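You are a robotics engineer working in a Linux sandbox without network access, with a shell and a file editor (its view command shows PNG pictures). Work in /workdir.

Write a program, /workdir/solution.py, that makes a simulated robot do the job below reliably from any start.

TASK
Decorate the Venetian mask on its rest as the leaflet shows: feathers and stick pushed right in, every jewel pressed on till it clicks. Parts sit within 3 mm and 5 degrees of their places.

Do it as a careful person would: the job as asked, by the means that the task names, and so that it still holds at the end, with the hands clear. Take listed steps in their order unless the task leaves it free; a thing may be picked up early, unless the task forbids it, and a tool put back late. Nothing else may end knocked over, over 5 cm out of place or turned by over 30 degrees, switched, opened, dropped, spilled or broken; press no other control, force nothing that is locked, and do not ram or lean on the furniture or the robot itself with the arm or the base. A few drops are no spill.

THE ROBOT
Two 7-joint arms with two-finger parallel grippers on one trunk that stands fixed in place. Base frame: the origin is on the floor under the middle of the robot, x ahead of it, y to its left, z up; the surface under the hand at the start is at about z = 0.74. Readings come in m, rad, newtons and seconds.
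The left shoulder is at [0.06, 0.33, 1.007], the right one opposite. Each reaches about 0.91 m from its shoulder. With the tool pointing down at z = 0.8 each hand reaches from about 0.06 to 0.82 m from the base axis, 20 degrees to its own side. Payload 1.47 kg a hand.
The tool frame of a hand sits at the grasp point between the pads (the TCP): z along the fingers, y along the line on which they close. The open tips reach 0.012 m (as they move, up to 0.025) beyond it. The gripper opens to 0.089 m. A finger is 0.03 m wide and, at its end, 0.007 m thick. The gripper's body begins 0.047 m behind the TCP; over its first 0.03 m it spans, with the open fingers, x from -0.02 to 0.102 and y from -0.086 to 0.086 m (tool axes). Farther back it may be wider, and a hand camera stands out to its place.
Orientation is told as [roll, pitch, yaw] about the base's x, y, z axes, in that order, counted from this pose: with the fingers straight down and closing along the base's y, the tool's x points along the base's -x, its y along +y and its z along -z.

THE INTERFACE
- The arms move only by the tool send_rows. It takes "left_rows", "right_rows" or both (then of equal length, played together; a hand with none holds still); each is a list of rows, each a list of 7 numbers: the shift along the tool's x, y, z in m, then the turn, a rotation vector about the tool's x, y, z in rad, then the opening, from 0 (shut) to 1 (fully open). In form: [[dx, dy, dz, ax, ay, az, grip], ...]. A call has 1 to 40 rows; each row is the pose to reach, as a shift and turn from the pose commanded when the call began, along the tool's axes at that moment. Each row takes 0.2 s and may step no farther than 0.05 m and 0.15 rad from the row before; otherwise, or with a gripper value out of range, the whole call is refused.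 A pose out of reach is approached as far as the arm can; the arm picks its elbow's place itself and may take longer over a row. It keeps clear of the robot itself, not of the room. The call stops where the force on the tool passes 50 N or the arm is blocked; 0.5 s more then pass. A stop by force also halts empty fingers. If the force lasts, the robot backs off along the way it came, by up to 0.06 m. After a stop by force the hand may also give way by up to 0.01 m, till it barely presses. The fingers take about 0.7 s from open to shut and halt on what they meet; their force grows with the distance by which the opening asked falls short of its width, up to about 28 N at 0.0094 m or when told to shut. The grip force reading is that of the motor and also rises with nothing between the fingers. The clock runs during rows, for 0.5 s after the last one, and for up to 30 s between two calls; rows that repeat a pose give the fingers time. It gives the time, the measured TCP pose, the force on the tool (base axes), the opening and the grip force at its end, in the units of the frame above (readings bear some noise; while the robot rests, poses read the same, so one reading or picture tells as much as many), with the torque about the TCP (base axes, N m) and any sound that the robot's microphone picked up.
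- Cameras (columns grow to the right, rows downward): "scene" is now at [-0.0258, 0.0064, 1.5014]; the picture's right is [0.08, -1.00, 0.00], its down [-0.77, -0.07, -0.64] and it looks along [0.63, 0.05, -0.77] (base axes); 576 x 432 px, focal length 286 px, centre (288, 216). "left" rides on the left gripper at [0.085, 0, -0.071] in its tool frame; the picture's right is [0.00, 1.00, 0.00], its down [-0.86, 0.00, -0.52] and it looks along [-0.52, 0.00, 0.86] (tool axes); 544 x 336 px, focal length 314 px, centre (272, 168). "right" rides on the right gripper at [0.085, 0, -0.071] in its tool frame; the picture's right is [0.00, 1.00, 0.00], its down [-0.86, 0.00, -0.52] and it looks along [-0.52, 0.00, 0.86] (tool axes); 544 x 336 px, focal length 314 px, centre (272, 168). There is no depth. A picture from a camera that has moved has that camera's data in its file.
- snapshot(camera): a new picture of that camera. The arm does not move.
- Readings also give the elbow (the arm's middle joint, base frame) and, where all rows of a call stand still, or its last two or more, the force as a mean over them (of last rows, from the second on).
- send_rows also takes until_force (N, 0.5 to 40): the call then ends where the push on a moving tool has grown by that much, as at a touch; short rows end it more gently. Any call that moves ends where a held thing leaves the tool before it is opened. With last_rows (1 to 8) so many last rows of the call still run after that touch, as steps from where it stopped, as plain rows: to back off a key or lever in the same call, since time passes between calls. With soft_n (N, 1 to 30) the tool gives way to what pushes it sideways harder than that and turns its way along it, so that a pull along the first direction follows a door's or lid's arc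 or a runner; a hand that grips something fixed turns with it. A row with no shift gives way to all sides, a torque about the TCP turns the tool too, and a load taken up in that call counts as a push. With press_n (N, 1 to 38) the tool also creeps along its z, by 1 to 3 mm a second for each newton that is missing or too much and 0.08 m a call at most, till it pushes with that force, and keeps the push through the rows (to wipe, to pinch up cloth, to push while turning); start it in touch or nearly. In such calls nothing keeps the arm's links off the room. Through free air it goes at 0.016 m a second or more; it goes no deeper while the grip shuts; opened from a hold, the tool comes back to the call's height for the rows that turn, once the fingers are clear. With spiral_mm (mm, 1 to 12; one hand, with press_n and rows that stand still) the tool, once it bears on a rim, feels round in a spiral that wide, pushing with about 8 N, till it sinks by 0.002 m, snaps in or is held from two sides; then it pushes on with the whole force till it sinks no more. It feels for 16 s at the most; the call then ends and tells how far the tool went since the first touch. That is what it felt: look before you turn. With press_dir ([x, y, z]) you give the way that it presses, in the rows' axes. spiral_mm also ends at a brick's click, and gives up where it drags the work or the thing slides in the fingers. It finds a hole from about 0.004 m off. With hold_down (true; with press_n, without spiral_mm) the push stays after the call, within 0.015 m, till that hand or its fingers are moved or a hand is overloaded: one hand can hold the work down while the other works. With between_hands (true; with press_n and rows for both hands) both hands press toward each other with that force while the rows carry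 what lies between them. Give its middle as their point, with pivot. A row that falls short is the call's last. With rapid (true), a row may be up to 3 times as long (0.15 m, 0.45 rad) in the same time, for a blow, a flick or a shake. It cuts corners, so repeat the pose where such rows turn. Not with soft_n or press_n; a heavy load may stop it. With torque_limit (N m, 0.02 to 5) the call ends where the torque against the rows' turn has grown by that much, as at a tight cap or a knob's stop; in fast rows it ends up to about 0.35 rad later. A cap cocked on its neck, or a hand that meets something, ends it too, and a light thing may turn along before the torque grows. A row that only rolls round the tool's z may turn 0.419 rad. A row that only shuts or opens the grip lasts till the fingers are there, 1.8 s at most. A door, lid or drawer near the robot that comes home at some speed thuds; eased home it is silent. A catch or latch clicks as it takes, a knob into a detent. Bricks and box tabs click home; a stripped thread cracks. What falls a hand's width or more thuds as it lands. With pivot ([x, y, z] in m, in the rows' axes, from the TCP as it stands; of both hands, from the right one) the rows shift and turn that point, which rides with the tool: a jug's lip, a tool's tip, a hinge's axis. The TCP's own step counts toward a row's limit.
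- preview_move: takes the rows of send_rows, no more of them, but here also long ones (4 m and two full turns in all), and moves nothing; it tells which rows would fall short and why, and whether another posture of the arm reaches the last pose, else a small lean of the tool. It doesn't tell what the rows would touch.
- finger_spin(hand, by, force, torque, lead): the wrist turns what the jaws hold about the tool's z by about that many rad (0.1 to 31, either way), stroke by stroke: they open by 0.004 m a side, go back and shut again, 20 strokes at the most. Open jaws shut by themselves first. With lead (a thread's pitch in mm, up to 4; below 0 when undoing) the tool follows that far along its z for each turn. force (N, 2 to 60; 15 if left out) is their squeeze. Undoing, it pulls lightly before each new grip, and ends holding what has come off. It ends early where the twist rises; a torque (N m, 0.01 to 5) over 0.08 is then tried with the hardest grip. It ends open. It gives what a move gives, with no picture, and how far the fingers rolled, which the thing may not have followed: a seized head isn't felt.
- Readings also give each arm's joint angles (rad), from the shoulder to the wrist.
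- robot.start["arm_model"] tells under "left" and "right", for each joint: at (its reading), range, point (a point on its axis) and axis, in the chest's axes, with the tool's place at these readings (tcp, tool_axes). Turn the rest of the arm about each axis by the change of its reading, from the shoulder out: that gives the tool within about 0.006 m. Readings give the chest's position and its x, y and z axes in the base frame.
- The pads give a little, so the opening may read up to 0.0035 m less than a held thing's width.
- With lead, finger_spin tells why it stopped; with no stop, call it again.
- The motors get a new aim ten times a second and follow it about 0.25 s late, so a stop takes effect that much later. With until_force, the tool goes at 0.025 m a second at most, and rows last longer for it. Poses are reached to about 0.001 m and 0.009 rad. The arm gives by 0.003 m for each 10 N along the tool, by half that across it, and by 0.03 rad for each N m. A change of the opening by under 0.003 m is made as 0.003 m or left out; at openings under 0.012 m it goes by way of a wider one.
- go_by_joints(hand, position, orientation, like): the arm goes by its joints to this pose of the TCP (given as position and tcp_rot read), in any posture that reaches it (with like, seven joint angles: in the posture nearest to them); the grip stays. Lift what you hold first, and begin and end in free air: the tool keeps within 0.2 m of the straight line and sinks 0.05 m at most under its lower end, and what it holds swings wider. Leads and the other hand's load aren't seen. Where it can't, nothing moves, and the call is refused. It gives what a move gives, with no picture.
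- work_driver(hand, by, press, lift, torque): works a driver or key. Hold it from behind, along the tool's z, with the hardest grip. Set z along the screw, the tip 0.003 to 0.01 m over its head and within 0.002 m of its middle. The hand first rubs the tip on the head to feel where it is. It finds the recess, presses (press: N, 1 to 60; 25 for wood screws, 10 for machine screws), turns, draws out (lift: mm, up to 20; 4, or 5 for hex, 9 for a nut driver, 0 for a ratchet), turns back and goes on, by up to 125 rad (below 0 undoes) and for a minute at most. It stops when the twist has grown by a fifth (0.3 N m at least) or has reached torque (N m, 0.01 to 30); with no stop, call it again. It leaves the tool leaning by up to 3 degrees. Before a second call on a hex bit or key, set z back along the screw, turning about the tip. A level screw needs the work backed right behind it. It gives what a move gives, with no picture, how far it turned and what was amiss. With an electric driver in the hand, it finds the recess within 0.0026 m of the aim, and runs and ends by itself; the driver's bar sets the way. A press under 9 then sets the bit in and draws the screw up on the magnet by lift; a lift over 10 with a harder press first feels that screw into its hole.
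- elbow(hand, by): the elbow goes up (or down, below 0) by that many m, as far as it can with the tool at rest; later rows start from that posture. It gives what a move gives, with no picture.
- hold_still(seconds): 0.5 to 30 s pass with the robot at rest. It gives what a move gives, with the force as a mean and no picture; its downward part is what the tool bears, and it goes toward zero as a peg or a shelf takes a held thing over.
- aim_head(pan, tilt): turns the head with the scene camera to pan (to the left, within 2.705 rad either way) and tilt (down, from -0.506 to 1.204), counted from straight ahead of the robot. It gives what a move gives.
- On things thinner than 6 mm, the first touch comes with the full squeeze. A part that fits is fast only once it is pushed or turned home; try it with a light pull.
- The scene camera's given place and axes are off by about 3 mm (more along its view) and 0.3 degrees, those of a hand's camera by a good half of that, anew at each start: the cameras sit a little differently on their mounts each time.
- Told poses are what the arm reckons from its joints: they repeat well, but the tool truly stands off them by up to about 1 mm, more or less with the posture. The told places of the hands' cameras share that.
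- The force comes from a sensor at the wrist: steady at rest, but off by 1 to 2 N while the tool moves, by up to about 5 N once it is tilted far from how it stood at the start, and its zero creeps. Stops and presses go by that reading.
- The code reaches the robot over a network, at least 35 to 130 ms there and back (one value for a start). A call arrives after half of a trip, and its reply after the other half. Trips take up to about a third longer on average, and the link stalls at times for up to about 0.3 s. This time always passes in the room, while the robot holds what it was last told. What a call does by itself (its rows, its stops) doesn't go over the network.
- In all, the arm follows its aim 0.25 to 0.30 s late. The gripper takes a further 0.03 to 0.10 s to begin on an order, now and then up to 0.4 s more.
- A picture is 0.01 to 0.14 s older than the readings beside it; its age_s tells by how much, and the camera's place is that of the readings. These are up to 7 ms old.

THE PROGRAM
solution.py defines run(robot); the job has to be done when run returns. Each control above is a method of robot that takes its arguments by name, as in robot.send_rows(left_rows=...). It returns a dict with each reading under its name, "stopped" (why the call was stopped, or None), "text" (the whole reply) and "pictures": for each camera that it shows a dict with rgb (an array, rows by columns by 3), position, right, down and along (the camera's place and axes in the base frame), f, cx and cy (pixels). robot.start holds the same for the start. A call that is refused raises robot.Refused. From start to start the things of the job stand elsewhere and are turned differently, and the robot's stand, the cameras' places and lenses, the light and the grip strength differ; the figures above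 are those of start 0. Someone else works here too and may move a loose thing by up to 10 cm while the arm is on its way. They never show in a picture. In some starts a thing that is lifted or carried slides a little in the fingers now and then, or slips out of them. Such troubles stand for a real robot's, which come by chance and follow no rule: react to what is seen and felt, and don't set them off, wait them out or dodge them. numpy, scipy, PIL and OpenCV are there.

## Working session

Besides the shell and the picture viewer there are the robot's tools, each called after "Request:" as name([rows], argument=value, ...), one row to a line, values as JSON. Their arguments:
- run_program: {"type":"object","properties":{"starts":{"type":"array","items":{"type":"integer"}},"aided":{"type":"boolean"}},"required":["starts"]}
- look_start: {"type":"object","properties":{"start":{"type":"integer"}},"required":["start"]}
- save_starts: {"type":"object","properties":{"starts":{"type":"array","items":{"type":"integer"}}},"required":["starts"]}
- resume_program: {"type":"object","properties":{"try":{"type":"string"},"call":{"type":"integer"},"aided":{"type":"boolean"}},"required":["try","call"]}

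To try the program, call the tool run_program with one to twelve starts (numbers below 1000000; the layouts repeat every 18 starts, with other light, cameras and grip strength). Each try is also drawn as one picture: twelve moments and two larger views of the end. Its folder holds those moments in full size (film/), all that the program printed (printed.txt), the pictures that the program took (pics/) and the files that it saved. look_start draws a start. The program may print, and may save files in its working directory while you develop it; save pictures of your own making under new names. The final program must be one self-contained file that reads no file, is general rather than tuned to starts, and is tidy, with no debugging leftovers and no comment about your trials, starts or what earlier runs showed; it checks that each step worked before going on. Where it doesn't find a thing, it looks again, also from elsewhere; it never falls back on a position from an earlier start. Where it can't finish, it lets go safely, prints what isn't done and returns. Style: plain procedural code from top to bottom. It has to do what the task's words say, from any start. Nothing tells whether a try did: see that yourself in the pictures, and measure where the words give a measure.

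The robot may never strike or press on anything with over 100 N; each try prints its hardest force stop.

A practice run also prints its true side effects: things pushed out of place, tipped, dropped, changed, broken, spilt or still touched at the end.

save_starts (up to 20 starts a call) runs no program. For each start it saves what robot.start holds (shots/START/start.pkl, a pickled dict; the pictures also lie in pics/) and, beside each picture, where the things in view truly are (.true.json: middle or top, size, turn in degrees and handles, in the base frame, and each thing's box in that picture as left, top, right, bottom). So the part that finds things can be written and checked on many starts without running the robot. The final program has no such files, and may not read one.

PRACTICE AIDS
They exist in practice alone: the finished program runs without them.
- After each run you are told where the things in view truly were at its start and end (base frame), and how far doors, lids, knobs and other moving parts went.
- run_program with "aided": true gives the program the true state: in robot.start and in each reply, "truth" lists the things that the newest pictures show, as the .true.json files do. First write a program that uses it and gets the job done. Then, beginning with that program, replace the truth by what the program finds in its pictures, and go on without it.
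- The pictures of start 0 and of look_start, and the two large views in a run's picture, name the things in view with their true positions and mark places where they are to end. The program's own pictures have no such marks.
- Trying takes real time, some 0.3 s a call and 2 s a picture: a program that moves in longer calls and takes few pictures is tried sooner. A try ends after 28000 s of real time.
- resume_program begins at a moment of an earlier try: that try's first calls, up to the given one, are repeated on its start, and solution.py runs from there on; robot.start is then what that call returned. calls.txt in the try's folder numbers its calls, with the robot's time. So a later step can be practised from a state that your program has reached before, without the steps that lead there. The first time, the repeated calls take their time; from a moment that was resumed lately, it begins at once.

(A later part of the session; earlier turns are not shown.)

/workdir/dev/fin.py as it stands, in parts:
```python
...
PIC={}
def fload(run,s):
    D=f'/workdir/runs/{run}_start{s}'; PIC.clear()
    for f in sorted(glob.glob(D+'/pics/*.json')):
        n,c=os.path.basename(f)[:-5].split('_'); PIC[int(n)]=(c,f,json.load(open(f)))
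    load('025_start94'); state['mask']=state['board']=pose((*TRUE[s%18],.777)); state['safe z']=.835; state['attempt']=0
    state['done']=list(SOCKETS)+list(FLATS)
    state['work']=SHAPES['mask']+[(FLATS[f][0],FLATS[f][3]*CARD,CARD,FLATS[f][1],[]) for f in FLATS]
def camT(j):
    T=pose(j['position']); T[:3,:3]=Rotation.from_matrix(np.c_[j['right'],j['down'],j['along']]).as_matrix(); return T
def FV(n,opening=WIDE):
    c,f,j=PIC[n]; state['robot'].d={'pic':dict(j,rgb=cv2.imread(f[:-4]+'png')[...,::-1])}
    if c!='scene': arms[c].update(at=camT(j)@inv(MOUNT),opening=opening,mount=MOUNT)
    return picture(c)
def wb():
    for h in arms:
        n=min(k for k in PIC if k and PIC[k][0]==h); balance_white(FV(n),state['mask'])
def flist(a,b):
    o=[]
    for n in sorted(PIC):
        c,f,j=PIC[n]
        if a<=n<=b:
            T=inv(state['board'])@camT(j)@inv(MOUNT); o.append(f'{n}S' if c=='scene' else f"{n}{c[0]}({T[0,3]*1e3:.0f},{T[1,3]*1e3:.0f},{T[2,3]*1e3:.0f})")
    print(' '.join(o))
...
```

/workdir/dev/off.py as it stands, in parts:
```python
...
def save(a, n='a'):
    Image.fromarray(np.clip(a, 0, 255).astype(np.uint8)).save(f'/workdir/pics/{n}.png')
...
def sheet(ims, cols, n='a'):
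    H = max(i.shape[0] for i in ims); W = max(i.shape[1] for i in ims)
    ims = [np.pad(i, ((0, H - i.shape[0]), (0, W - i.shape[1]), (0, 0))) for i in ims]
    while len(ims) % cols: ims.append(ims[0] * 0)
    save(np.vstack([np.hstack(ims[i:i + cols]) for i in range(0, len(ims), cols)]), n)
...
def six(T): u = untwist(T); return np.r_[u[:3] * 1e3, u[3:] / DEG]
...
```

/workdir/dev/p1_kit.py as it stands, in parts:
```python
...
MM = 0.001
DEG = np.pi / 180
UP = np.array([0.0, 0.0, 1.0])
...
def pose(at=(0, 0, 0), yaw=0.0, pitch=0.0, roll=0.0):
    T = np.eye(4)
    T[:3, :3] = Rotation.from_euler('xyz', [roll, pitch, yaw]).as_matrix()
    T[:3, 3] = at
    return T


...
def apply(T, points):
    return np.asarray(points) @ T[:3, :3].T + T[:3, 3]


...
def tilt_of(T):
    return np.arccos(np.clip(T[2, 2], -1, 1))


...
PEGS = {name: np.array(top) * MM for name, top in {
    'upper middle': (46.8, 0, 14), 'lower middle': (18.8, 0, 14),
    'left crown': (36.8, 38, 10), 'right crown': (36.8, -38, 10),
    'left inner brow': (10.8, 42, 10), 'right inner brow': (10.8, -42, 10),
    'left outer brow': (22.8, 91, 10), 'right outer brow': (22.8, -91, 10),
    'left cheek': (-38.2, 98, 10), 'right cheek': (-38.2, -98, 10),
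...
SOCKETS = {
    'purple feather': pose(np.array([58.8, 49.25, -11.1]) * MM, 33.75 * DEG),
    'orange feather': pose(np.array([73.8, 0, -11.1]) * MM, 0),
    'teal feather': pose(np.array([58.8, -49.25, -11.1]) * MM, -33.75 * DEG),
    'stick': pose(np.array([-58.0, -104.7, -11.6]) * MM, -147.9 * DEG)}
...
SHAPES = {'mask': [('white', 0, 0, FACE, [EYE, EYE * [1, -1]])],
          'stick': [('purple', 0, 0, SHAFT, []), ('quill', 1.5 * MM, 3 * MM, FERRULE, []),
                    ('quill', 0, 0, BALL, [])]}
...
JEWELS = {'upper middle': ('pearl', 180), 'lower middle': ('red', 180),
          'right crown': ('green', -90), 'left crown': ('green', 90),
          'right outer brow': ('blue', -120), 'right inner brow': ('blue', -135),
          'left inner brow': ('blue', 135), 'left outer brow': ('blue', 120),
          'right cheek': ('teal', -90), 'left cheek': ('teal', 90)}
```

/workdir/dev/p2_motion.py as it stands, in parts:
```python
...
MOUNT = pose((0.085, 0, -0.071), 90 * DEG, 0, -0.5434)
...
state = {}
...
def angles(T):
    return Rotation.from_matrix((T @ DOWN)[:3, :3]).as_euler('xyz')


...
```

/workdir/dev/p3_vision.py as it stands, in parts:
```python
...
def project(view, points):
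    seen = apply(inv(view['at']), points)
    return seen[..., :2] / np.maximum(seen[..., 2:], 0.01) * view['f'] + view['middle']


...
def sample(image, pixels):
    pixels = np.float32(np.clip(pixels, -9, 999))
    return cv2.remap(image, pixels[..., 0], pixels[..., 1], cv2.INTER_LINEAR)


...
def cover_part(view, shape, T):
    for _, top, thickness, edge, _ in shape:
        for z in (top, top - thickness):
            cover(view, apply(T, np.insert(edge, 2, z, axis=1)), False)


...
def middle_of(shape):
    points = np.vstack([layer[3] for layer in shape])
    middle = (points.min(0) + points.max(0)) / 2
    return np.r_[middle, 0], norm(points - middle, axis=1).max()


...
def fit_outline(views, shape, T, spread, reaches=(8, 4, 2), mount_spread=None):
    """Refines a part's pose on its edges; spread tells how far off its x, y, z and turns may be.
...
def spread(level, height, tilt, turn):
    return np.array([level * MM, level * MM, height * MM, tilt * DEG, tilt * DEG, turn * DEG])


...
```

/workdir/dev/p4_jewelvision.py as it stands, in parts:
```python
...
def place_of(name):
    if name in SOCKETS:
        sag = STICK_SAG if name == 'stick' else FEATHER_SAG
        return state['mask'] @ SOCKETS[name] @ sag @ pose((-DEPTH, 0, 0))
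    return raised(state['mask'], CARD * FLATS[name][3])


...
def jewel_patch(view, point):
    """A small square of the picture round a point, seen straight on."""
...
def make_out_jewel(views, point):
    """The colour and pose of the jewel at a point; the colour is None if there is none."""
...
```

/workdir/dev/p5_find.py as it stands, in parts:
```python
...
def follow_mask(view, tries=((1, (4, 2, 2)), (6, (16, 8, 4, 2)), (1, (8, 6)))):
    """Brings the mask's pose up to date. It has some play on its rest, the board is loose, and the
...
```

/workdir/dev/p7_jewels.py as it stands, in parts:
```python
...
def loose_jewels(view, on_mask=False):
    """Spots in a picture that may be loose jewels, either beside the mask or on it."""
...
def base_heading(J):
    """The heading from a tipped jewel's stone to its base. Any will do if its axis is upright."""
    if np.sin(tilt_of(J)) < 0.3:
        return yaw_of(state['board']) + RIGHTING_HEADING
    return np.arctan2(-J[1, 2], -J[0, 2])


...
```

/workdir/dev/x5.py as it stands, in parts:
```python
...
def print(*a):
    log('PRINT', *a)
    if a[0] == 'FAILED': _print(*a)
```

```bash
cd /workdir; ls runs/035_start198 runs/035_start198/film; ls runs/035_start198/pics | tail -6; python3 -c "
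from PIL import Image; import glob
for f in sorted(glob.glob('runs/035_start198/film/*'))[-3:]+['runs/035_start198/film.png']: print(f, Image.open(f).size)"; cat dev/fin.py
```

```text
runs/035_start198:
calls.txt
film
film.png
pics
printed.txt
solution.py

runs/035_start198/film:
00_0s.png
01_31s.png
02_64s.png
03_122s.png
04_176s.png
05_246s.png
06_343s.png
07_477s.png
08_625s.png
09_771s.png
10_904s.png
11_1025s.png
593_right.json
593_right.png
603_right.json
603_right.png
612_right.json
612_right.png
runs/035_start198/film/09_771s.png (640, 400)
runs/035_start198/film/10_904s.png (640, 400)
runs/035_start198/film/11_1025s.png (640, 400)
runs/035_start198/film.png (1280, 1000)
# offline harness for final-build runs (told camera poses only): F=fload(run,start); FV(i)
from off import *
import off, json
PIC={}
def fload(run,s):
    D=f'/workdir/runs/{run}_start{s}'; PIC.clear()
    for f in sorted(glob.glob(D+'/pics/*.json')):
        n,c=os.path.basename(f)[:-5].split('_'); PIC[int(n)]=(c,f,json.load(open(f)))
    load('025_start94'); state['mask']=state['board']=pose((*TRUE[s%18],.777)); state['safe z']=.835; state['attempt']=0
    state['done']=list(SOCKETS)+list(FLATS)
    state['work']=SHAPES['mask']+[(FLATS[f][0],FLATS[f][3]*CARD,CARD,FLATS[f][1],[]) for f in FLATS]
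def camT(j):
    T=pose(j['position']); T[:3,:3]=Rotation.from_matrix(np.c_[j['right'],j['down'],j['along']]).as_matrix(); return T
def FV(n,opening=WIDE):
    c,f,j=PIC[n]; state['robot'].d={'pic':dict(j,rgb=cv2.imread(f[:-4]+'png')[...,::-1])}
    if c!='scene': arms[c].update(at=camT(j)@inv(MOUNT),opening=opening,mount=MOUNT)
    return picture(c)
def wb():
    for h in arms:
        n=min(k for k in PIC if k and PIC[k][0]==h); balance_white(FV(n),state['mask'])
def flist(a,b):
    o=[]
    for n in sorted(PIC):
        c,f,j=PIC[n]
        if a<=n<=b:
            T=inv(state['board'])@camT(j)@inv(MOUNT); o.append(f'{n}S' if c=='scene' else f"{n}{c[0]}({T[0,3]*1e3:.0f},{T[1,3]*1e3:.0f},{T[2,3]*1e3:.0f})")
    print(' '.join(o))
def fshow(ns,cols=3,gain=1.25):
    ims=[]
    for n in ns:
        n=max(k for k in PIC if k<=n); im=np.clip(FV(n)['rgb']*gain,0,255).astype(np.uint8)[:336,:544].copy(); cv2.putText(im,str(n),(5,15),0,.5,(255,255,0)); ims.append(im)
    sheet(ims,cols)
```

View /workdir/runs/035_start214/film.png

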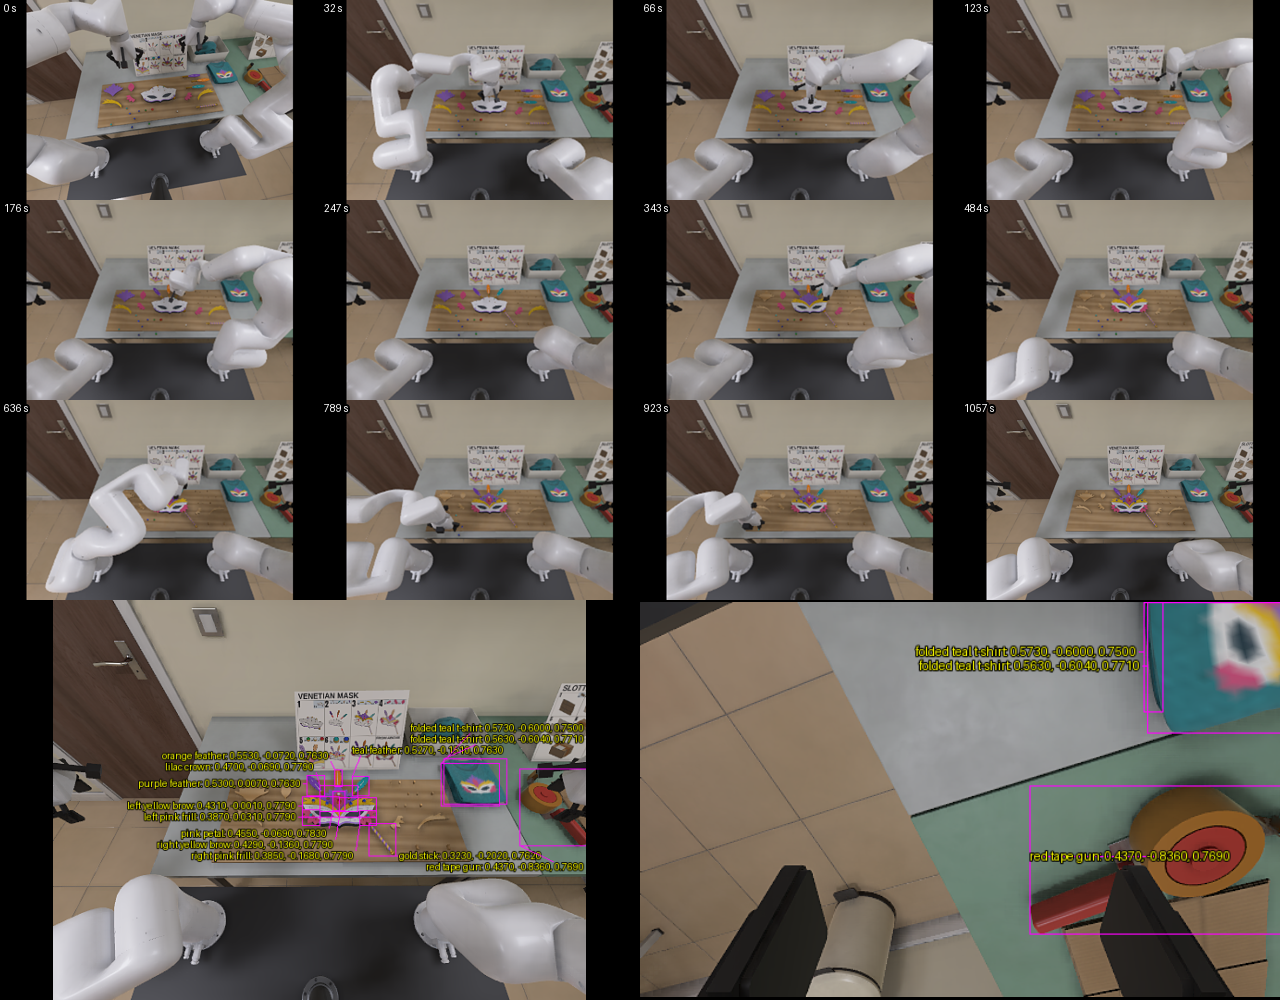

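```bash
cd /workdir/dev; cat > c74.py <<'E'
from fin import *
RUN=sys.argv[1]; ims=[]
for s in map(int,sys.argv[2:]):
    fload(RUN,s)
    ns=[n for n in sorted(PIC) if PIC[n][0]!='scene'][-12:]
    def loc(n): return inv(state['board'])@camT(PIC[n][2])@inv(MOUNT)
    c=[n for n in ns if abs(loc(n)[1,3])<.02 and loc(n)[0,3]>.1]
    v=FV(c[-1]); 
    g=np.dstack(np.meshgrid(np.linspace(.135,-.135,440),np.linspace(.105,-.075,293)))[...,::-1]
    P=apply(state['mask'],np.insert(g,2,.008,axis=2))
    im=sample(v['rgb'],project(v,P)); im=np.clip(im*200/np.percentile(im,98),0,255).astype(np.uint8).copy()
    cv2.putText(im,f'{s}:{c[-1]}',(5,15),0,.5,(255,255,0)); ims.append(im)
sheet(ims,3)
E
python3 c74.py 035 198 199 200 202 203 204 205 208 210 211 212 214
```

```text
(no output)
```

View /workdir/pics/a.png

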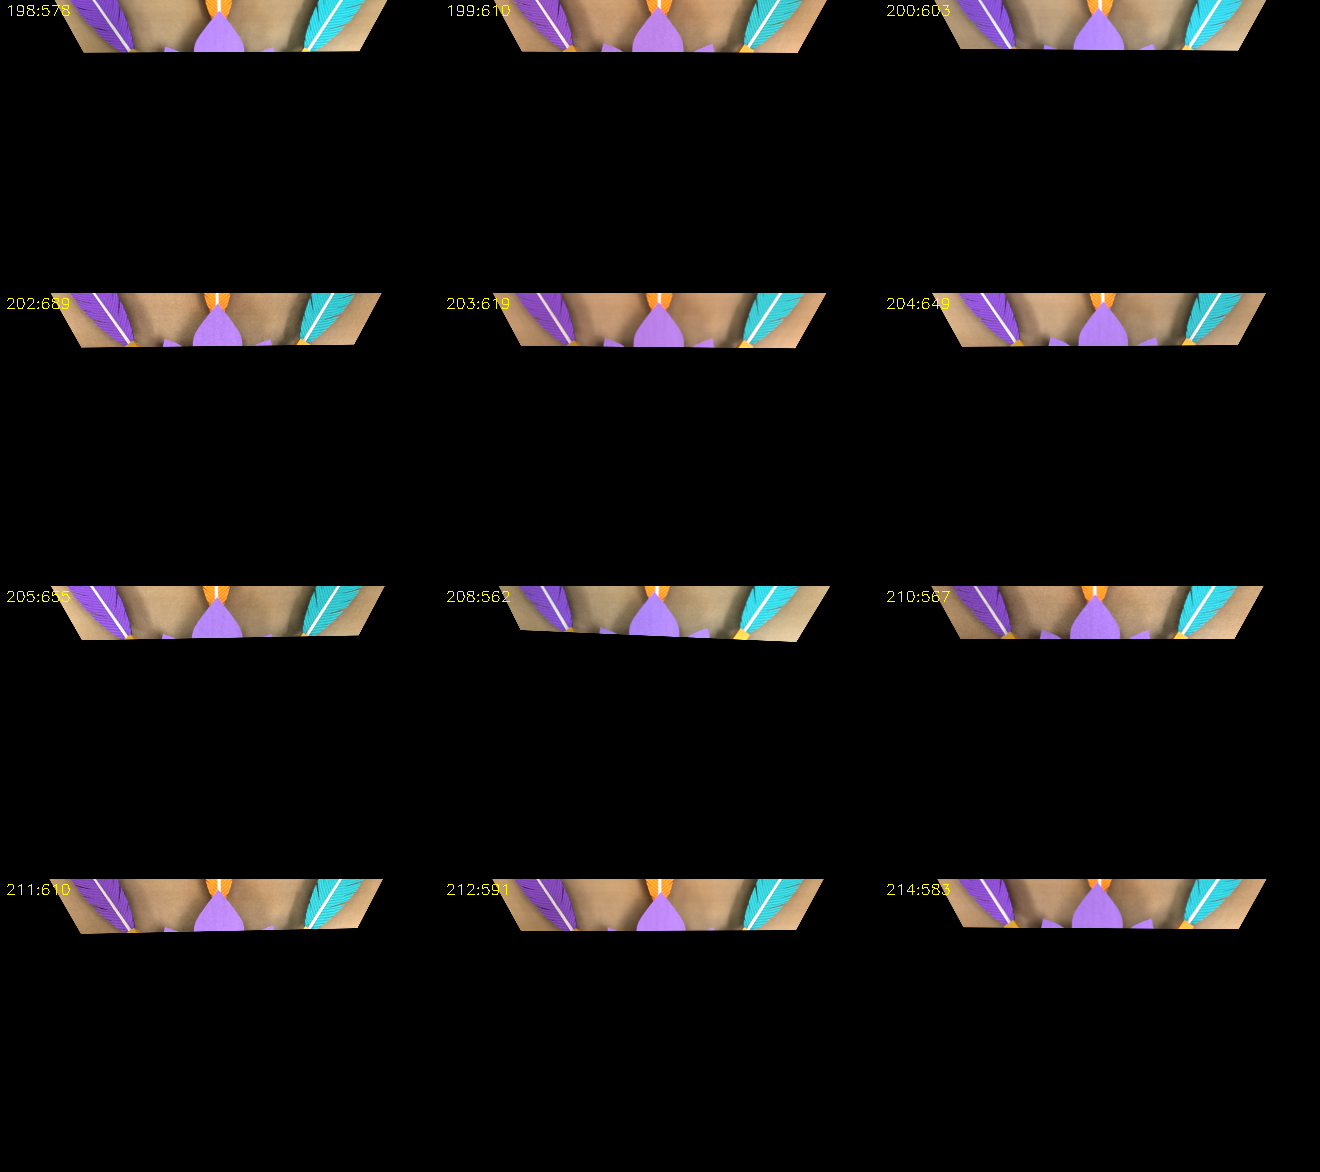

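```bash
cd /workdir/dev; cat > c75.py <<'E'
from fin import *
RUN=sys.argv[1]; ims=[]
for s in map(int,sys.argv[2:]):
    fload(RUN,s)
    ns=[n for n in sorted(PIC) if PIC[n][0]!='scene'][-16:]
    tops=apply(state['mask'],[PEGS[p] for p in JEWELS])
    def seen(n):
        v=FV(n); u=project(v,tops); return int(((u>8)&(u<(536,328))).all(1).sum())
    cnt={n:seen(n) for n in ns}
    n=max(k for k in ns if cnt[k]>=8); print(s,n,cnt[n],end=' | ')
    im=FV(n)['rgb']; im=cv2.resize(np.clip(im*215/np.percentile(im,99),0,255).astype(np.uint8),(408,252),interpolation=cv2.INTER_AREA)
    cv2.putText(im,f'{s}:{n}',(5,15),0,.5,(255,255,0))
    e=cv2.imread(sorted(glob.glob(f'/workdir/runs/{RUN}_start{s}/film/*.png'))[-1])[...,::-1]
    sc=[k for k in PIC if PIC[k][0]=='scene'][-1]; u=project(FV(sc),state['mask'][:3,3]); u=((u-(288,216))*400/432+(320,200)).astype(int)
    c=cv2.resize(np.clip(e[u[1]-32:u[1]+31,u[0]-42:u[0]+42]*1.4,0,255).astype(np.uint8),None,fx=4,fy=4,interpolation=cv2.INTER_CUBIC)
    ims.append(np.hstack([im,c]))
sheet(ims,2)
E
python3 c75.py 035 198 199 200 202 203 204 205 208 210 211 212 214
```

```text
Traceback (most recent call last):
  File "/workdir/dev/c75.py", line 10, in <module>
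    n=max(k for k in ns if cnt[k]>=8); print(s,n,cnt[n],end=' | ')
ValueError: max() iterable argument is empty
```

View /workdir/pics/a.png

```text
The path /workdir/pics/a.png does not exist. Please provide a valid path.
```

```bash
cd /workdir/dev; cat > c76.py <<'E'
from fin import *
fload('035',198)
ns=[n for n in sorted(PIC) if PIC[n][0]!='scene'][-20:]
tops=apply(state['mask'],[PEGS[p] for p in JEWELS])
for n in ns:
    v=FV(n); u=project(v,tops); ok=((u>8)&(u<(536,328))).all(1); print(n,PIC[n][0],''.join('x' if o else '.' for o in ok),end=' | ')
flist(ns[0],ns[-1])
E
python3 c76.py
```

```text
489 left .......... | 492 left .......... | 501 left ...x..xx.x | 508 left .......... | 510 left .......... | 513 left .......... | 521 left ..x.xx..x. | 535 left .......... | 537 left .......... | 540 left .......... | 548 left ...x..xx.x | 556 left .......x.. | 565 left .......... | 568 left .......... | 578 left .......... | 581 left ....x..... | 590 left .......... | 593 right ........x. | 603 right ........x. | 612 right ........x. | 489l(-260,251,59) 492l(-224,172,14) 501l(20,96,53) 508l(-150,185,57) 510l(-151,345,57) 513l(-113,268,24) 521l(-37,-105,54) 535l(-256,361,60) 537l(-256,201,58) 540l(-221,284,14) 548l(-39,104,54) 556l(99,75,59) 565l(117,92,58) 568l(125,0,58) 578l(146,0,59) 581l(101,-77,56) 590l(120,-91,58) 593r(-97,-131,60) 603r(-104,-135,58) 612r(-100,-132,58)
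```

```bash
cd /workdir/dev; cat > c77.py <<'E'
from fin import *
RUN=sys.argv[1]; rows=[]; H=96
for s in map(int,sys.argv[2:]):
    fload(RUN,s)
    ns=[n for n in sorted(PIC) if PIC[n][0]!='scene'][::-1][:60]; vs={n:FV(n) for n in ns}; row=[]
    for p in JEWELS:
        top=apply(state['mask'],PEGS[p]+UP*.002); im=np.zeros((H,H,3),np.uint8)
        for n in ns:
            v=vs[n]; u=project(v,top)
            if ((u>10)&(u<(534,326))).all() and v['clear'][int(u[1]),int(u[0])]>.99:
                c=sample(v['rgb'],jewel_patch(v,top)['pixels']); im=cv2.resize(np.clip(c*215/np.percentile(v['rgb'],99),0,255).astype(np.uint8),(H,H),interpolation=cv2.INTER_CUBIC)
                cv2.putText(im,str(n),(2,10),0,.35,(0,0,0)); break
        row.append(im)
    e=cv2.imread(sorted(glob.glob(f'/workdir/runs/{RUN}_start{s}/film/*.png'))[-1])[...,::-1]
    sc=[k for k in PIC if PIC[k][0]=='scene'][-1]; u=project(FV(sc),state['mask'][:3,3]); u=((u-(288,216))*400/432+(320,200)).astype(int)
    c=cv2.resize(np.clip(e[u[1]-26:u[1]+22,u[0]-46:u[0]+46]*1.4,0,255).astype(np.uint8),None,fx=2,fy=2,interpolation=cv2.INTER_CUBIC)
    cv2.putText(c,str(s),(2,12),0,.45,(255,255,0))
    rows.append(np.hstack(row+[c]))
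save(np.vstack(rows))
E
python3 c77.py 035 198 199 200 202 203 204 205 208 210 211 212 214; ls -la ../pics/a.png
```

```text
-rw-r--r-- 1 agent agent 1654063 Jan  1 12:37 ../pics/a.png
```

View /workdir/pics/a.png

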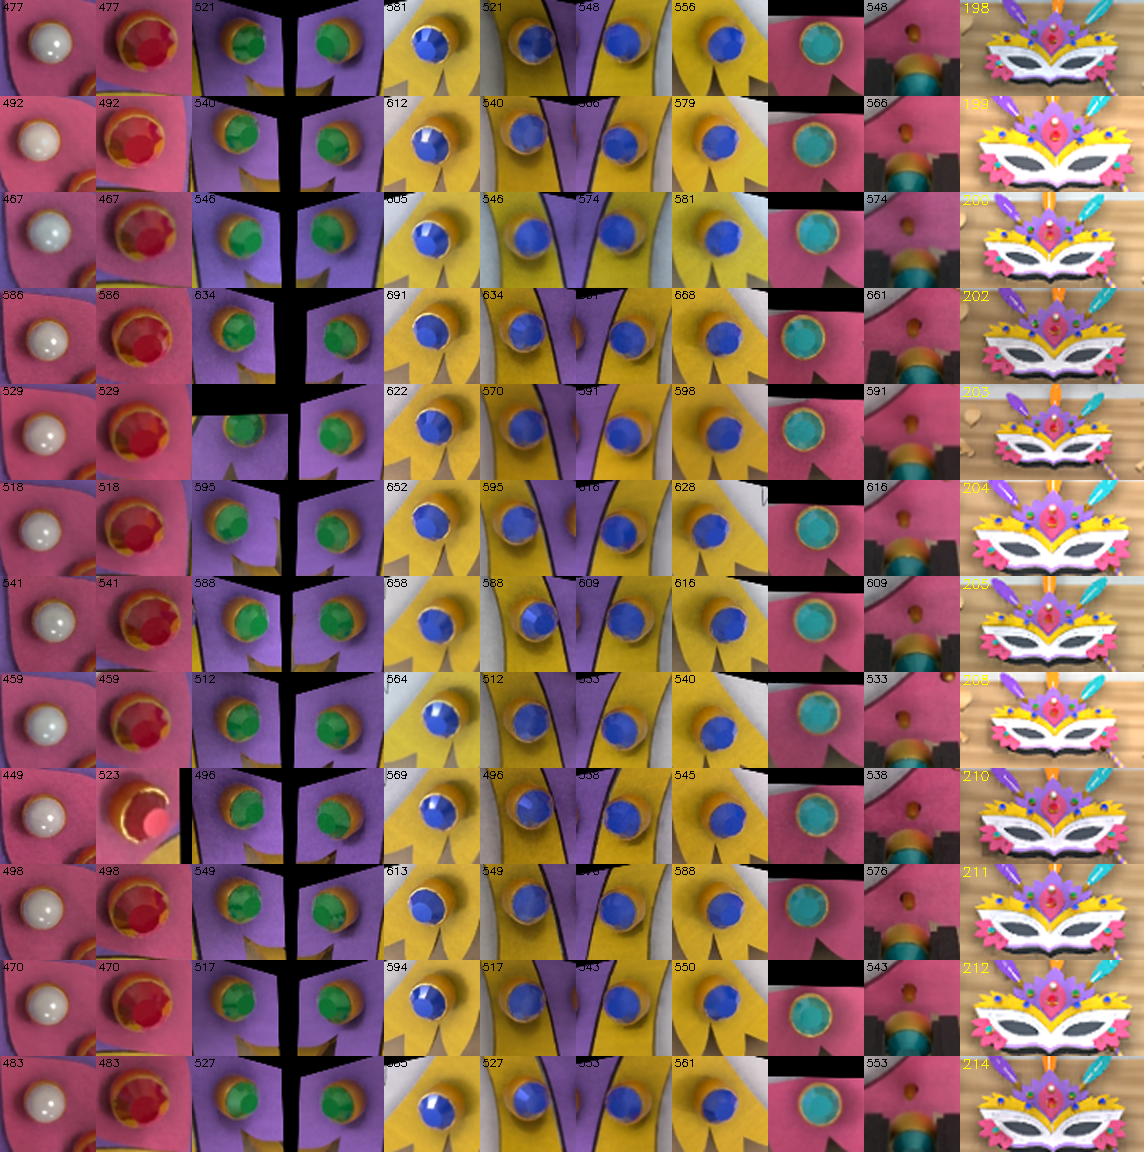

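```bash
cd /workdir/dev; cat > c78.py <<'E'
from fin import *
RUN=sys.argv[1]
for s in map(int,sys.argv[2:]):
    fload(RUN,s); wb(); M0=state['mask']
    ns=[n for n in sorted(PIC) if PIC[n][0]!='scene'][-16:]; o=[]
    for name in SOCKETS:
        state['mask']=M0; c=apply(place_of(name),(.085,0,0))
        n=max(k for k in ns if norm((camT(PIC[k][2])@inv(MOUNT))[:2,3]-c[:2])<.03)
        v=FV(n); shape=SHAPES[name]; ins=dict(v,clear=v['clear'].copy()); cover_part(ins,state['work'],state['mask'])
        T,share=fit_outline([ins],shape,place_of(name),spread(3,.1,.5,2),(16,12,8,4,2,2)); cover_part(v,shape,T)
        try: follow_mask(v,((4,(16,8,4,2,2)),))
        except Trouble: o.append('?')
        mid=pose(middle_of(shape)[0]); e=six(inv(place_of(name)@mid)@T@mid)
        o.append(f'{name[:3]} {e[0]:4.1f} {e[1]:4.1f} {e[5]:4.1f}')
    print(s,' | '.join(o))
print([ (n,middle_of(SHAPES[n])[0]*1e3) for n in SOCKETS])
E
python3 c78.py 035 198 199 200 202 203 204 205 208 210 211 212 214; for d in ../runs/034_*; do grep -A3 "CHECK.*\(feather\|stick\)" $d/log.txt | grep CHECK | tail -9 | cut -c7-80 | tr '\n' ';'; echo; done; grep -m3 "truth" ../runs/034_start163/log.txt
```

```text
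198 pur  1.6  2.0  2.3 | ora  0.9  0.4  0.3 | tea  1.0  0.3 -0.1 | sti  1.6 -0.0 -0.2
199 pur  0.7  1.0  1.2 | ? | ora  2.7  0.3 -0.6 | ? | tea  1.5  1.4  0.0 | sti  2.0  0.6  0.5
200 pur  1.3 -1.8 -0.3 | ora  0.7 -0.4  0.4 | tea  1.7  0.1 -1.2 | sti  1.3  0.4  0.4
202 pur  0.4  2.8  2.3 | ora  0.4  0.7  1.2 | tea  1.0  1.9  2.3 | sti  1.9 -0.9 -0.1
203 pur  0.8  0.3 -0.2 | ora  0.1 -0.6 -0.7 | tea  1.0 -0.5  0.2 | sti -0.9  2.7  2.3
204 pur  0.3  2.2  0.9 | ora  0.1  0.4  0.6 | tea  2.0  0.9  0.4 | sti  2.7 -1.0 -0.5
205 pur  1.9  1.4  2.1 | ora  1.5  0.4 -0.1 | tea  0.9  0.1 -0.2 | sti -1.1  0.4  0.0
208 pur  2.4 -2.1 -2.3 | ora  0.6 -2.0 -1.9 | tea  1.1 -1.3 -1.3 | sti  0.5  0.5  0.2
210 pur  1.6  0.7  1.3 | ora  0.7  0.7  0.4 | tea  0.8  0.5  0.3 | sti -0.5  0.4  0.3
211 pur  1.4  0.7  1.7 | ora  1.3  0.3  0.7 | tea  2.2  1.3  0.3 | sti  1.4  1.5  1.4
212 pur  1.3  1.5  0.8 | ora  0.6  0.9  0.4 | tea  0.6  0.2  0.3 | sti  0.7  0.2  0.4
214 pur -0.1  0.2 -0.3 | ora  1.4 -1.5 -0.6 | tea  2.1 -1.2 -1.4 | sti  2.7  1.2  0.8
[('purple feather', array([73.2,  0. ,  0. ])), ('orange feather', array([73.2,  0. ,  0. ])), ('teal feather', array([73.2,  0. ,  0. ])), ('stick', array([77.75,  0.  ,  0.  ]))]
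  CHECK stick (0.3 -0.4 0.1 0.0 0.1 -0.1);  CHECK purple feather (1.4 0.9 -0.0 0.0 -0.1 0.9);  CHECK purple feather (0.9 0.6 0.0 -0.0 -0.2 0.3);  CHECK orange feather (1.0 -0.9 0.0 -0.0 -0.0 -0.2);  CHECK orange feather (0.7 -0.9 0.0 -0.0 -0.2 -0.2);  CHECK teal feather (1.5 -0.7 0.0 0.0 0.1 -0.1);  CHECK teal feather (1.3 -0.2 -0.0 -0.0 0.0 0.4);  CHECK stick (2.7 -1.2 -0.0 0.0 -0.1 -1.3);  CHECK stick (0.1 -1.3 0.0 -0.0 -0.0 -1.4);
  CHECK stick (-0.2 0.1 0.1 0.0 0.0 0.3);  CHECK purple feather (2.2 -1.3 0.0 0.0 0.3 -0.5);  CHECK purple feather (0.8 -0.8 0.0 -0.0 -0.0 -0.2);  CHECK orange feather (2.7 -1.4 -0.0 0.0 0.0 -0.7);  CHECK orange feather (1.1 -1.4 -0.0 0.0 -0.2 -0.7);  CHECK teal feather (2.0 -0.3 0.0 -0.0 0.3 -0.1);  CHECK teal feather (1.1 -0.5 0.0 -0.0 0.2 -0.5);  CHECK stick (2.3 0.4 0.0 -0.0 -0.1 0.6);  CHECK stick (-0.4 0.7 0.1 -0.0 0.1 0.9);
  CHECK stick (0.6 -0.3 0.0 0.0 0.1 0.0);  CHECK purple feather (1.8 1.7 0.0 0.0 0.2 1.0);  CHECK purple feather (1.1 1.3 0.0 0.0 -0.1 1.1);  CHECK orange feather (0.9 0.8 -0.0 -0.0 -0.1 -0.2);  CHECK orange feather (0.6 0.7 0.0 0.0 -0.2 0.1);  CHECK teal feather (0.3 0.2 -0.0 0.0 0.1 -0.2);  CHECK teal feather (0.5 0.2 0.0 -0.0 -0.1 0.1);  CHECK stick (3.4 0.2 0.0 0.0 -0.1 0.3);  CHECK stick (1.0 -0.0 0.1 0.0 -0.0 0.2);
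  CHECK stick (0.6 -0.4 0.1 -0.0 -0.1 -0.2);  CHECK purple feather (0.9 -1.2 -0.0 0.0 0.1 -0.9);  CHECK purple feather (0.8 -2.0 0.0 -0.0 -0.2 -1.4);  CHECK orange feather (1.4 -1.5 -0.0 0.0 -0.1 -0.7);  CHECK orange feather (0.8 -1.7 0.0 -0.0 -0.1 -0.8);  CHECK teal feather (1.9 -0.9 0.0 -0.0 0.3 -0.5);  CHECK teal feather (1.3 -0.8 0.0 -0.0 -0.0 -0.3);  CHECK stick (2.8 -0.9 0.0 0.0 -0.2 -0.5);  CHECK stick (0.8 -1.0 0.0 0.0 -0.0 -0.7);
  CHECK stick (-0.4 -0.3 0.0 0.0 0.0 -0.1);  CHECK purple feather (1.6 3.0 -0.0 0.0 -0.1 2.3);  CHECK purple feather (0.6 2.9 -0.0 0.0 -0.0 2.0);  CHECK orange feather (2.4 1.7 -0.0 -0.0 0.0 1.6);  CHECK orange feather (1.0 1.4 0.0 0.0 -0.1 1.4);  CHECK teal feather (1.7 0.7 -0.0 -0.0 0.6 0.9);  CHECK teal feather (0.4 1.1 0.0 -0.0 0.1 1.4);  CHECK stick (2.4 -1.2 -0.0 0.0 -0.1 -0.6);  CHECK stick (-0.0 -1.3 -0.0 -0.0 -0.0 -1.0);
[110]       truth purple feather (119.7 89.5 13.0) -56.0 7
[116]       truth purple feather (100.7 76.5 -13.0) -56.0 2
[128]       truth orange feather (146.7 -0.5 12.0) -90.0 7
```

```bash
cd /workdir/dev; cat > c79.py <<'E'
from fin import *
fload('035',202); flist(255,520)
fload('035',205); flist(255,380)
E
python3 c79.py
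```

```text
256r(-54,-93,44) 261r(-52,-94,44) 267r(-53,-95,59) 270l(89,153,64) 273l(89,198,28) 281l(28,2,41) 285l(29,1,42) 292l(27,1,58) 294l(-244,161,58) 296l(-244,321,57) 298l(-111,90,141) 301l(-210,242,12) 314l(-201,-5,57) 316l(-202,154,57) 320l(-155,75,28) 330l(-200,156,57) 332l(-201,-4,57) 334l(-244,-37,57) 337l(-244,-197,58) 340l(-196,-111,12) 345l(-125,-80,131) 347l(-247,-30,58) 349l(-247,-191,57) 353l(-206,-122,13) 358l(-125,-80,132) 360l(-190,-202,57) 362l(-286,-74,58) 365l(-206,-99,13) 371l(-126,-80,131) 373l(-191,-201,58) 375l(-286,-73,57) 378l(-210,-110,13) 386l(38,2,56) 394l(-159,-22,57) 396l(-158,138,58) 399l(-122,65,24) 407l(11,1,56) 415l(-160,24,58) 417l(-160,184,58) 420l(-119,101,24) 428l(36,-43,51) 436l(-247,38,58) 438l(-248,198,58) 440l(-111,90,142) 443l(-200,118,13) 448l(-126,120,132) 450l(-247,198,57) 452l(-247,37,57) 454l(-111,91,142) 457l(-201,118,13) 463l(-126,120,132) 465l(-191,26,57) 467l(-286,155,58) 469l(-110,90,142) 472l(-212,116,12) 486l(-134,-61,56) 489l(-229,68,56) 492l(-143,28,27) 503l(-229,68,57) 505l(-133,-61,58) 508l(-151,41,24) 516l(35,47,51)
256r(-28,-170,64) 258r(-61,-201,30) 267r(-51,-94,43) 273r(-52,-94,58) 277l(89,243,63) 280l(90,198,28) 289l(28,1,42) 295l(29,1,59) 297l(-248,226,57) 299l(-248,386,58) 301l(-247,234,57) 304l(-247,74,58) 306l(-109,90,142) 309l(-209,155,13) 322l(-190,-20,59) 324l(-190,139,58) 327l(-146,58,28) 338l(-190,139,59) 340l(-190,-20,58) 342l(-169,-63,58) 344l(-169,97,59) 346l(-125,120,133) 349l(-242,37,58) 351l(-242,-123,58) 354l(-195,-47,14) 359l(-124,-80,133) 361l(-247,-126,59) 363l(-247,34,59) 367l(-205,-58,13) 372l(-125,-80,132) 374l(-190,-138,59) 376l(-285,-9,59) 379l(-209,-47,13)
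```

```bash
cd /workdir/dev; cat > c80.py <<'E'
from fin import *
ims=[]
for s,ns in ((202,(340,353,365,378,443,457,472)),(205,(354,367,379))):
    fload('035',s)
    for n in ns:
        im=np.clip(FV(n)['rgb']*1.4,0,255).astype(np.uint8)[40:336,112:432].copy(); T=camT(PIC[n][2])@inv(MOUNT)
        cv2.putText(im,f'{s}:{n} h{angles(T)[2]/DEG:.0f}',(5,15),0,.5,(255,255,0)); ims.append(im)
sheet(ims,4)
E
python3 c80.py
```

```text
(no output)
```

View /workdir/pics/a.png

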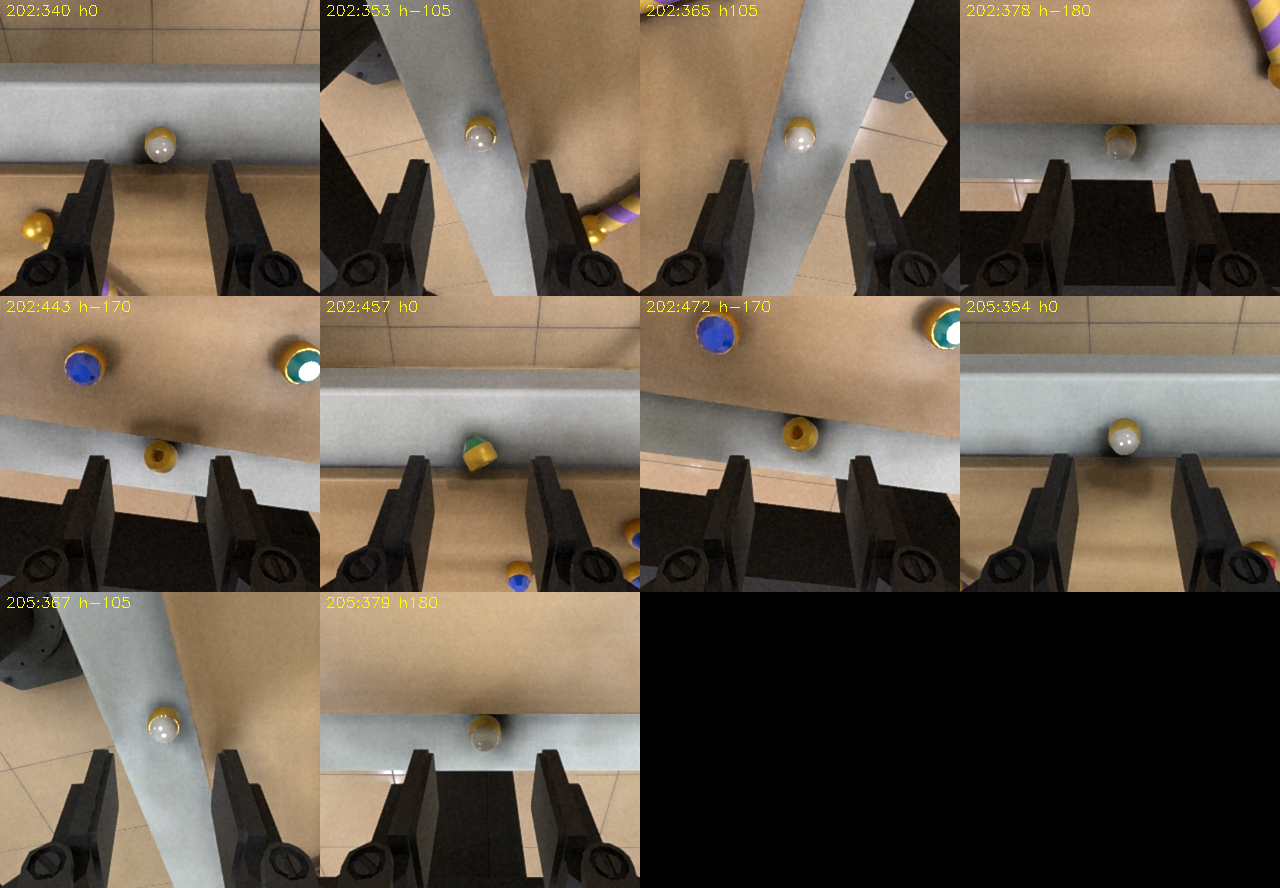

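```bash
cd /workdir/dev; cat > c81.py <<'E'
from fin import *
for s,a,b,p in ((202,334,337,(-203,-110)),(202,347,349,(-203,-110)),(202,360,362,(-203,-110)),(202,436,438,(-202,118)),(202,450,452,(-202,118)),(205,349,351,(-202,-47)),(205,361,363,(-202,-47))):
    fload('035',s); wb(); vs=[FV(a),FV(b)]
    c,J=make_out_jewel(vs,apply(state['board'],np.array([*p,-31])*MM)); rel=lambda q:(apply(inv(state['board']),q)*1e3).round(1)
    print(s,a,c,rel(J[:3,3]),'tilt',round(tilt_of(J)/DEG),'bh',round(base_heading(J)/DEG))
    for v in vs:
        print('    ',[(rel(q),{k:round(float(x),2) for k,x in am.items() if x>.02}) for q,am in loose_jewels(v) if norm(q-J[:3,3])<.04])
E
python3 c81.py; diff <(sed -n '/^def take_jewel/,/^def free_spot/p' bak10/p7_jewels.py) <(sed -n '/^def take_jewel/,/^def free_spot/p' p7_jewels.py)
```

```text
202 334 pearl [-203.9 -110.7  -30.9] tilt 0 bh 95
     [(array([-208.3, -106.3,  -31. ]), {'gold': 0.22, 'pearl': 0.24})]
     [(array([-202.9, -112.6,  -31. ]), {'gold': 0.38, 'pearl': 0.24})]
202 347 pearl [-203.7 -110.4  -31. ] tilt 0 bh 95
     [(array([-214.5, -104.7,  -31. ]), {'pearl': 0.48})]
     [(array([-202.8, -112.1,  -31. ]), {'gold': 0.35, 'pearl': 0.25})]
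202 360 pearl [-203.4 -111.   -31. ] tilt 0 bh 95
     [(array([-217.3, -116.5,  -31. ]), {'pearl': 0.37}), (array([-199.7, -112.4,  -31. ]), {'gold': 0.31})]
     [(array([-198.9, -105.9,  -31. ]), {'gold': 0.29, 'pearl': 0.25})]
202 436 pearl [-202.8  116.6  -32.3] tilt 133 bh 40
     [(array([-201.5,  118.2,  -31. ]), {'gold': 0.84, 'pearl': 0.02})]
     [(array([-201.6,  117.8,  -31. ]), {'gold': 0.87}), (array([-216.1,  118.9,  -31. ]), {'pearl': 0.81})]
202 450 pearl [-202.6  116.6  -32.6] tilt 135 bh 45
     [(array([-201.8,  117.4,  -31. ]), {'gold': 0.86}), (array([-217.4,  119.5,  -31. ]), {'pearl': 0.94})]
     [(array([-201.8,  118.3,  -31. ]), {'gold': 0.84})]
205 349 pearl [-200.4  -49.   -28.4] tilt 0 bh 95
     [(array([-211.3,  -43.9,  -31. ]), {'pearl': 0.55})]
     [(array([-201.1,  -50.8,  -31. ]), {'gold': 0.4, 'pearl': 0.05})]
205 361 pearl [-200.4  -49.1  -28.7] tilt 0 bh 95
     [(array([-200.2,  -51.1,  -31. ]), {'gold': 0.42, 'pearl': 0.06})]
     [(array([-211.6,  -43.7,  -31. ]), {'pearl': 0.56})]
5c5,6
<     points = points[points[:, 2] > floor_under(J[:3, 3]) + 2 * MM]
---
>     heights = points[:, 2] - floor_under(J[:3, 3])
>     around, overhead = points[heights > 2 * MM], points[heights > 22 * MM]
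7,9c8
<     def worth(choice):
<         heading, ahead, cost = choice
<         G = jewel_grip(J, colour, heading, ahead, lean)
---
>     def room(G, points):
13c12,16
<         room = np.maximum(abs(x) - 15 * MM, abs(y) - width / 2 - 3.5 * MM - finger).min()
---
>         return np.maximum(abs(x) - 15 * MM, abs(y) - width / 2 - 3.5 * MM - finger).min(initial=1)
> 
>     def worth(choice):
>         heading, ahead, cost = choice
>         G = jewel_grip(J, colour, heading, ahead, lean)
17c20
<         return 2 * min(room, 3 * MM) - cost - MM * awkward - 5 * MM * failures
---
>         return 2 * min(room(G, around), 3 * MM) - cost - MM * awkward - 5 * MM * failures
18a22,25
>     margin = (1 - 1.5 * state['searches']) * MM
>     choices = [c for c in choices if room(jewel_grip(J, colour, *c[:2], lean), overhead) > margin]
>     if not choices:
>         raise NotFound('a jewel lies under an edge of the mask')
29d35
<     state['bad grips'].pop()
30a37,40
>     state['bad grips'].pop()
>     away = [way for way in (J[:3, 3] - overhead) * [1, 1, 0] if norm(way) < width / 2 + 3 * MM]
>     if away:  # Lifted here, it could catch on an edge.
>         move(hand, shifted(arms[hand]['aim'], unit(sum(away)) * 10 * MM), step=3 * MM)
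```

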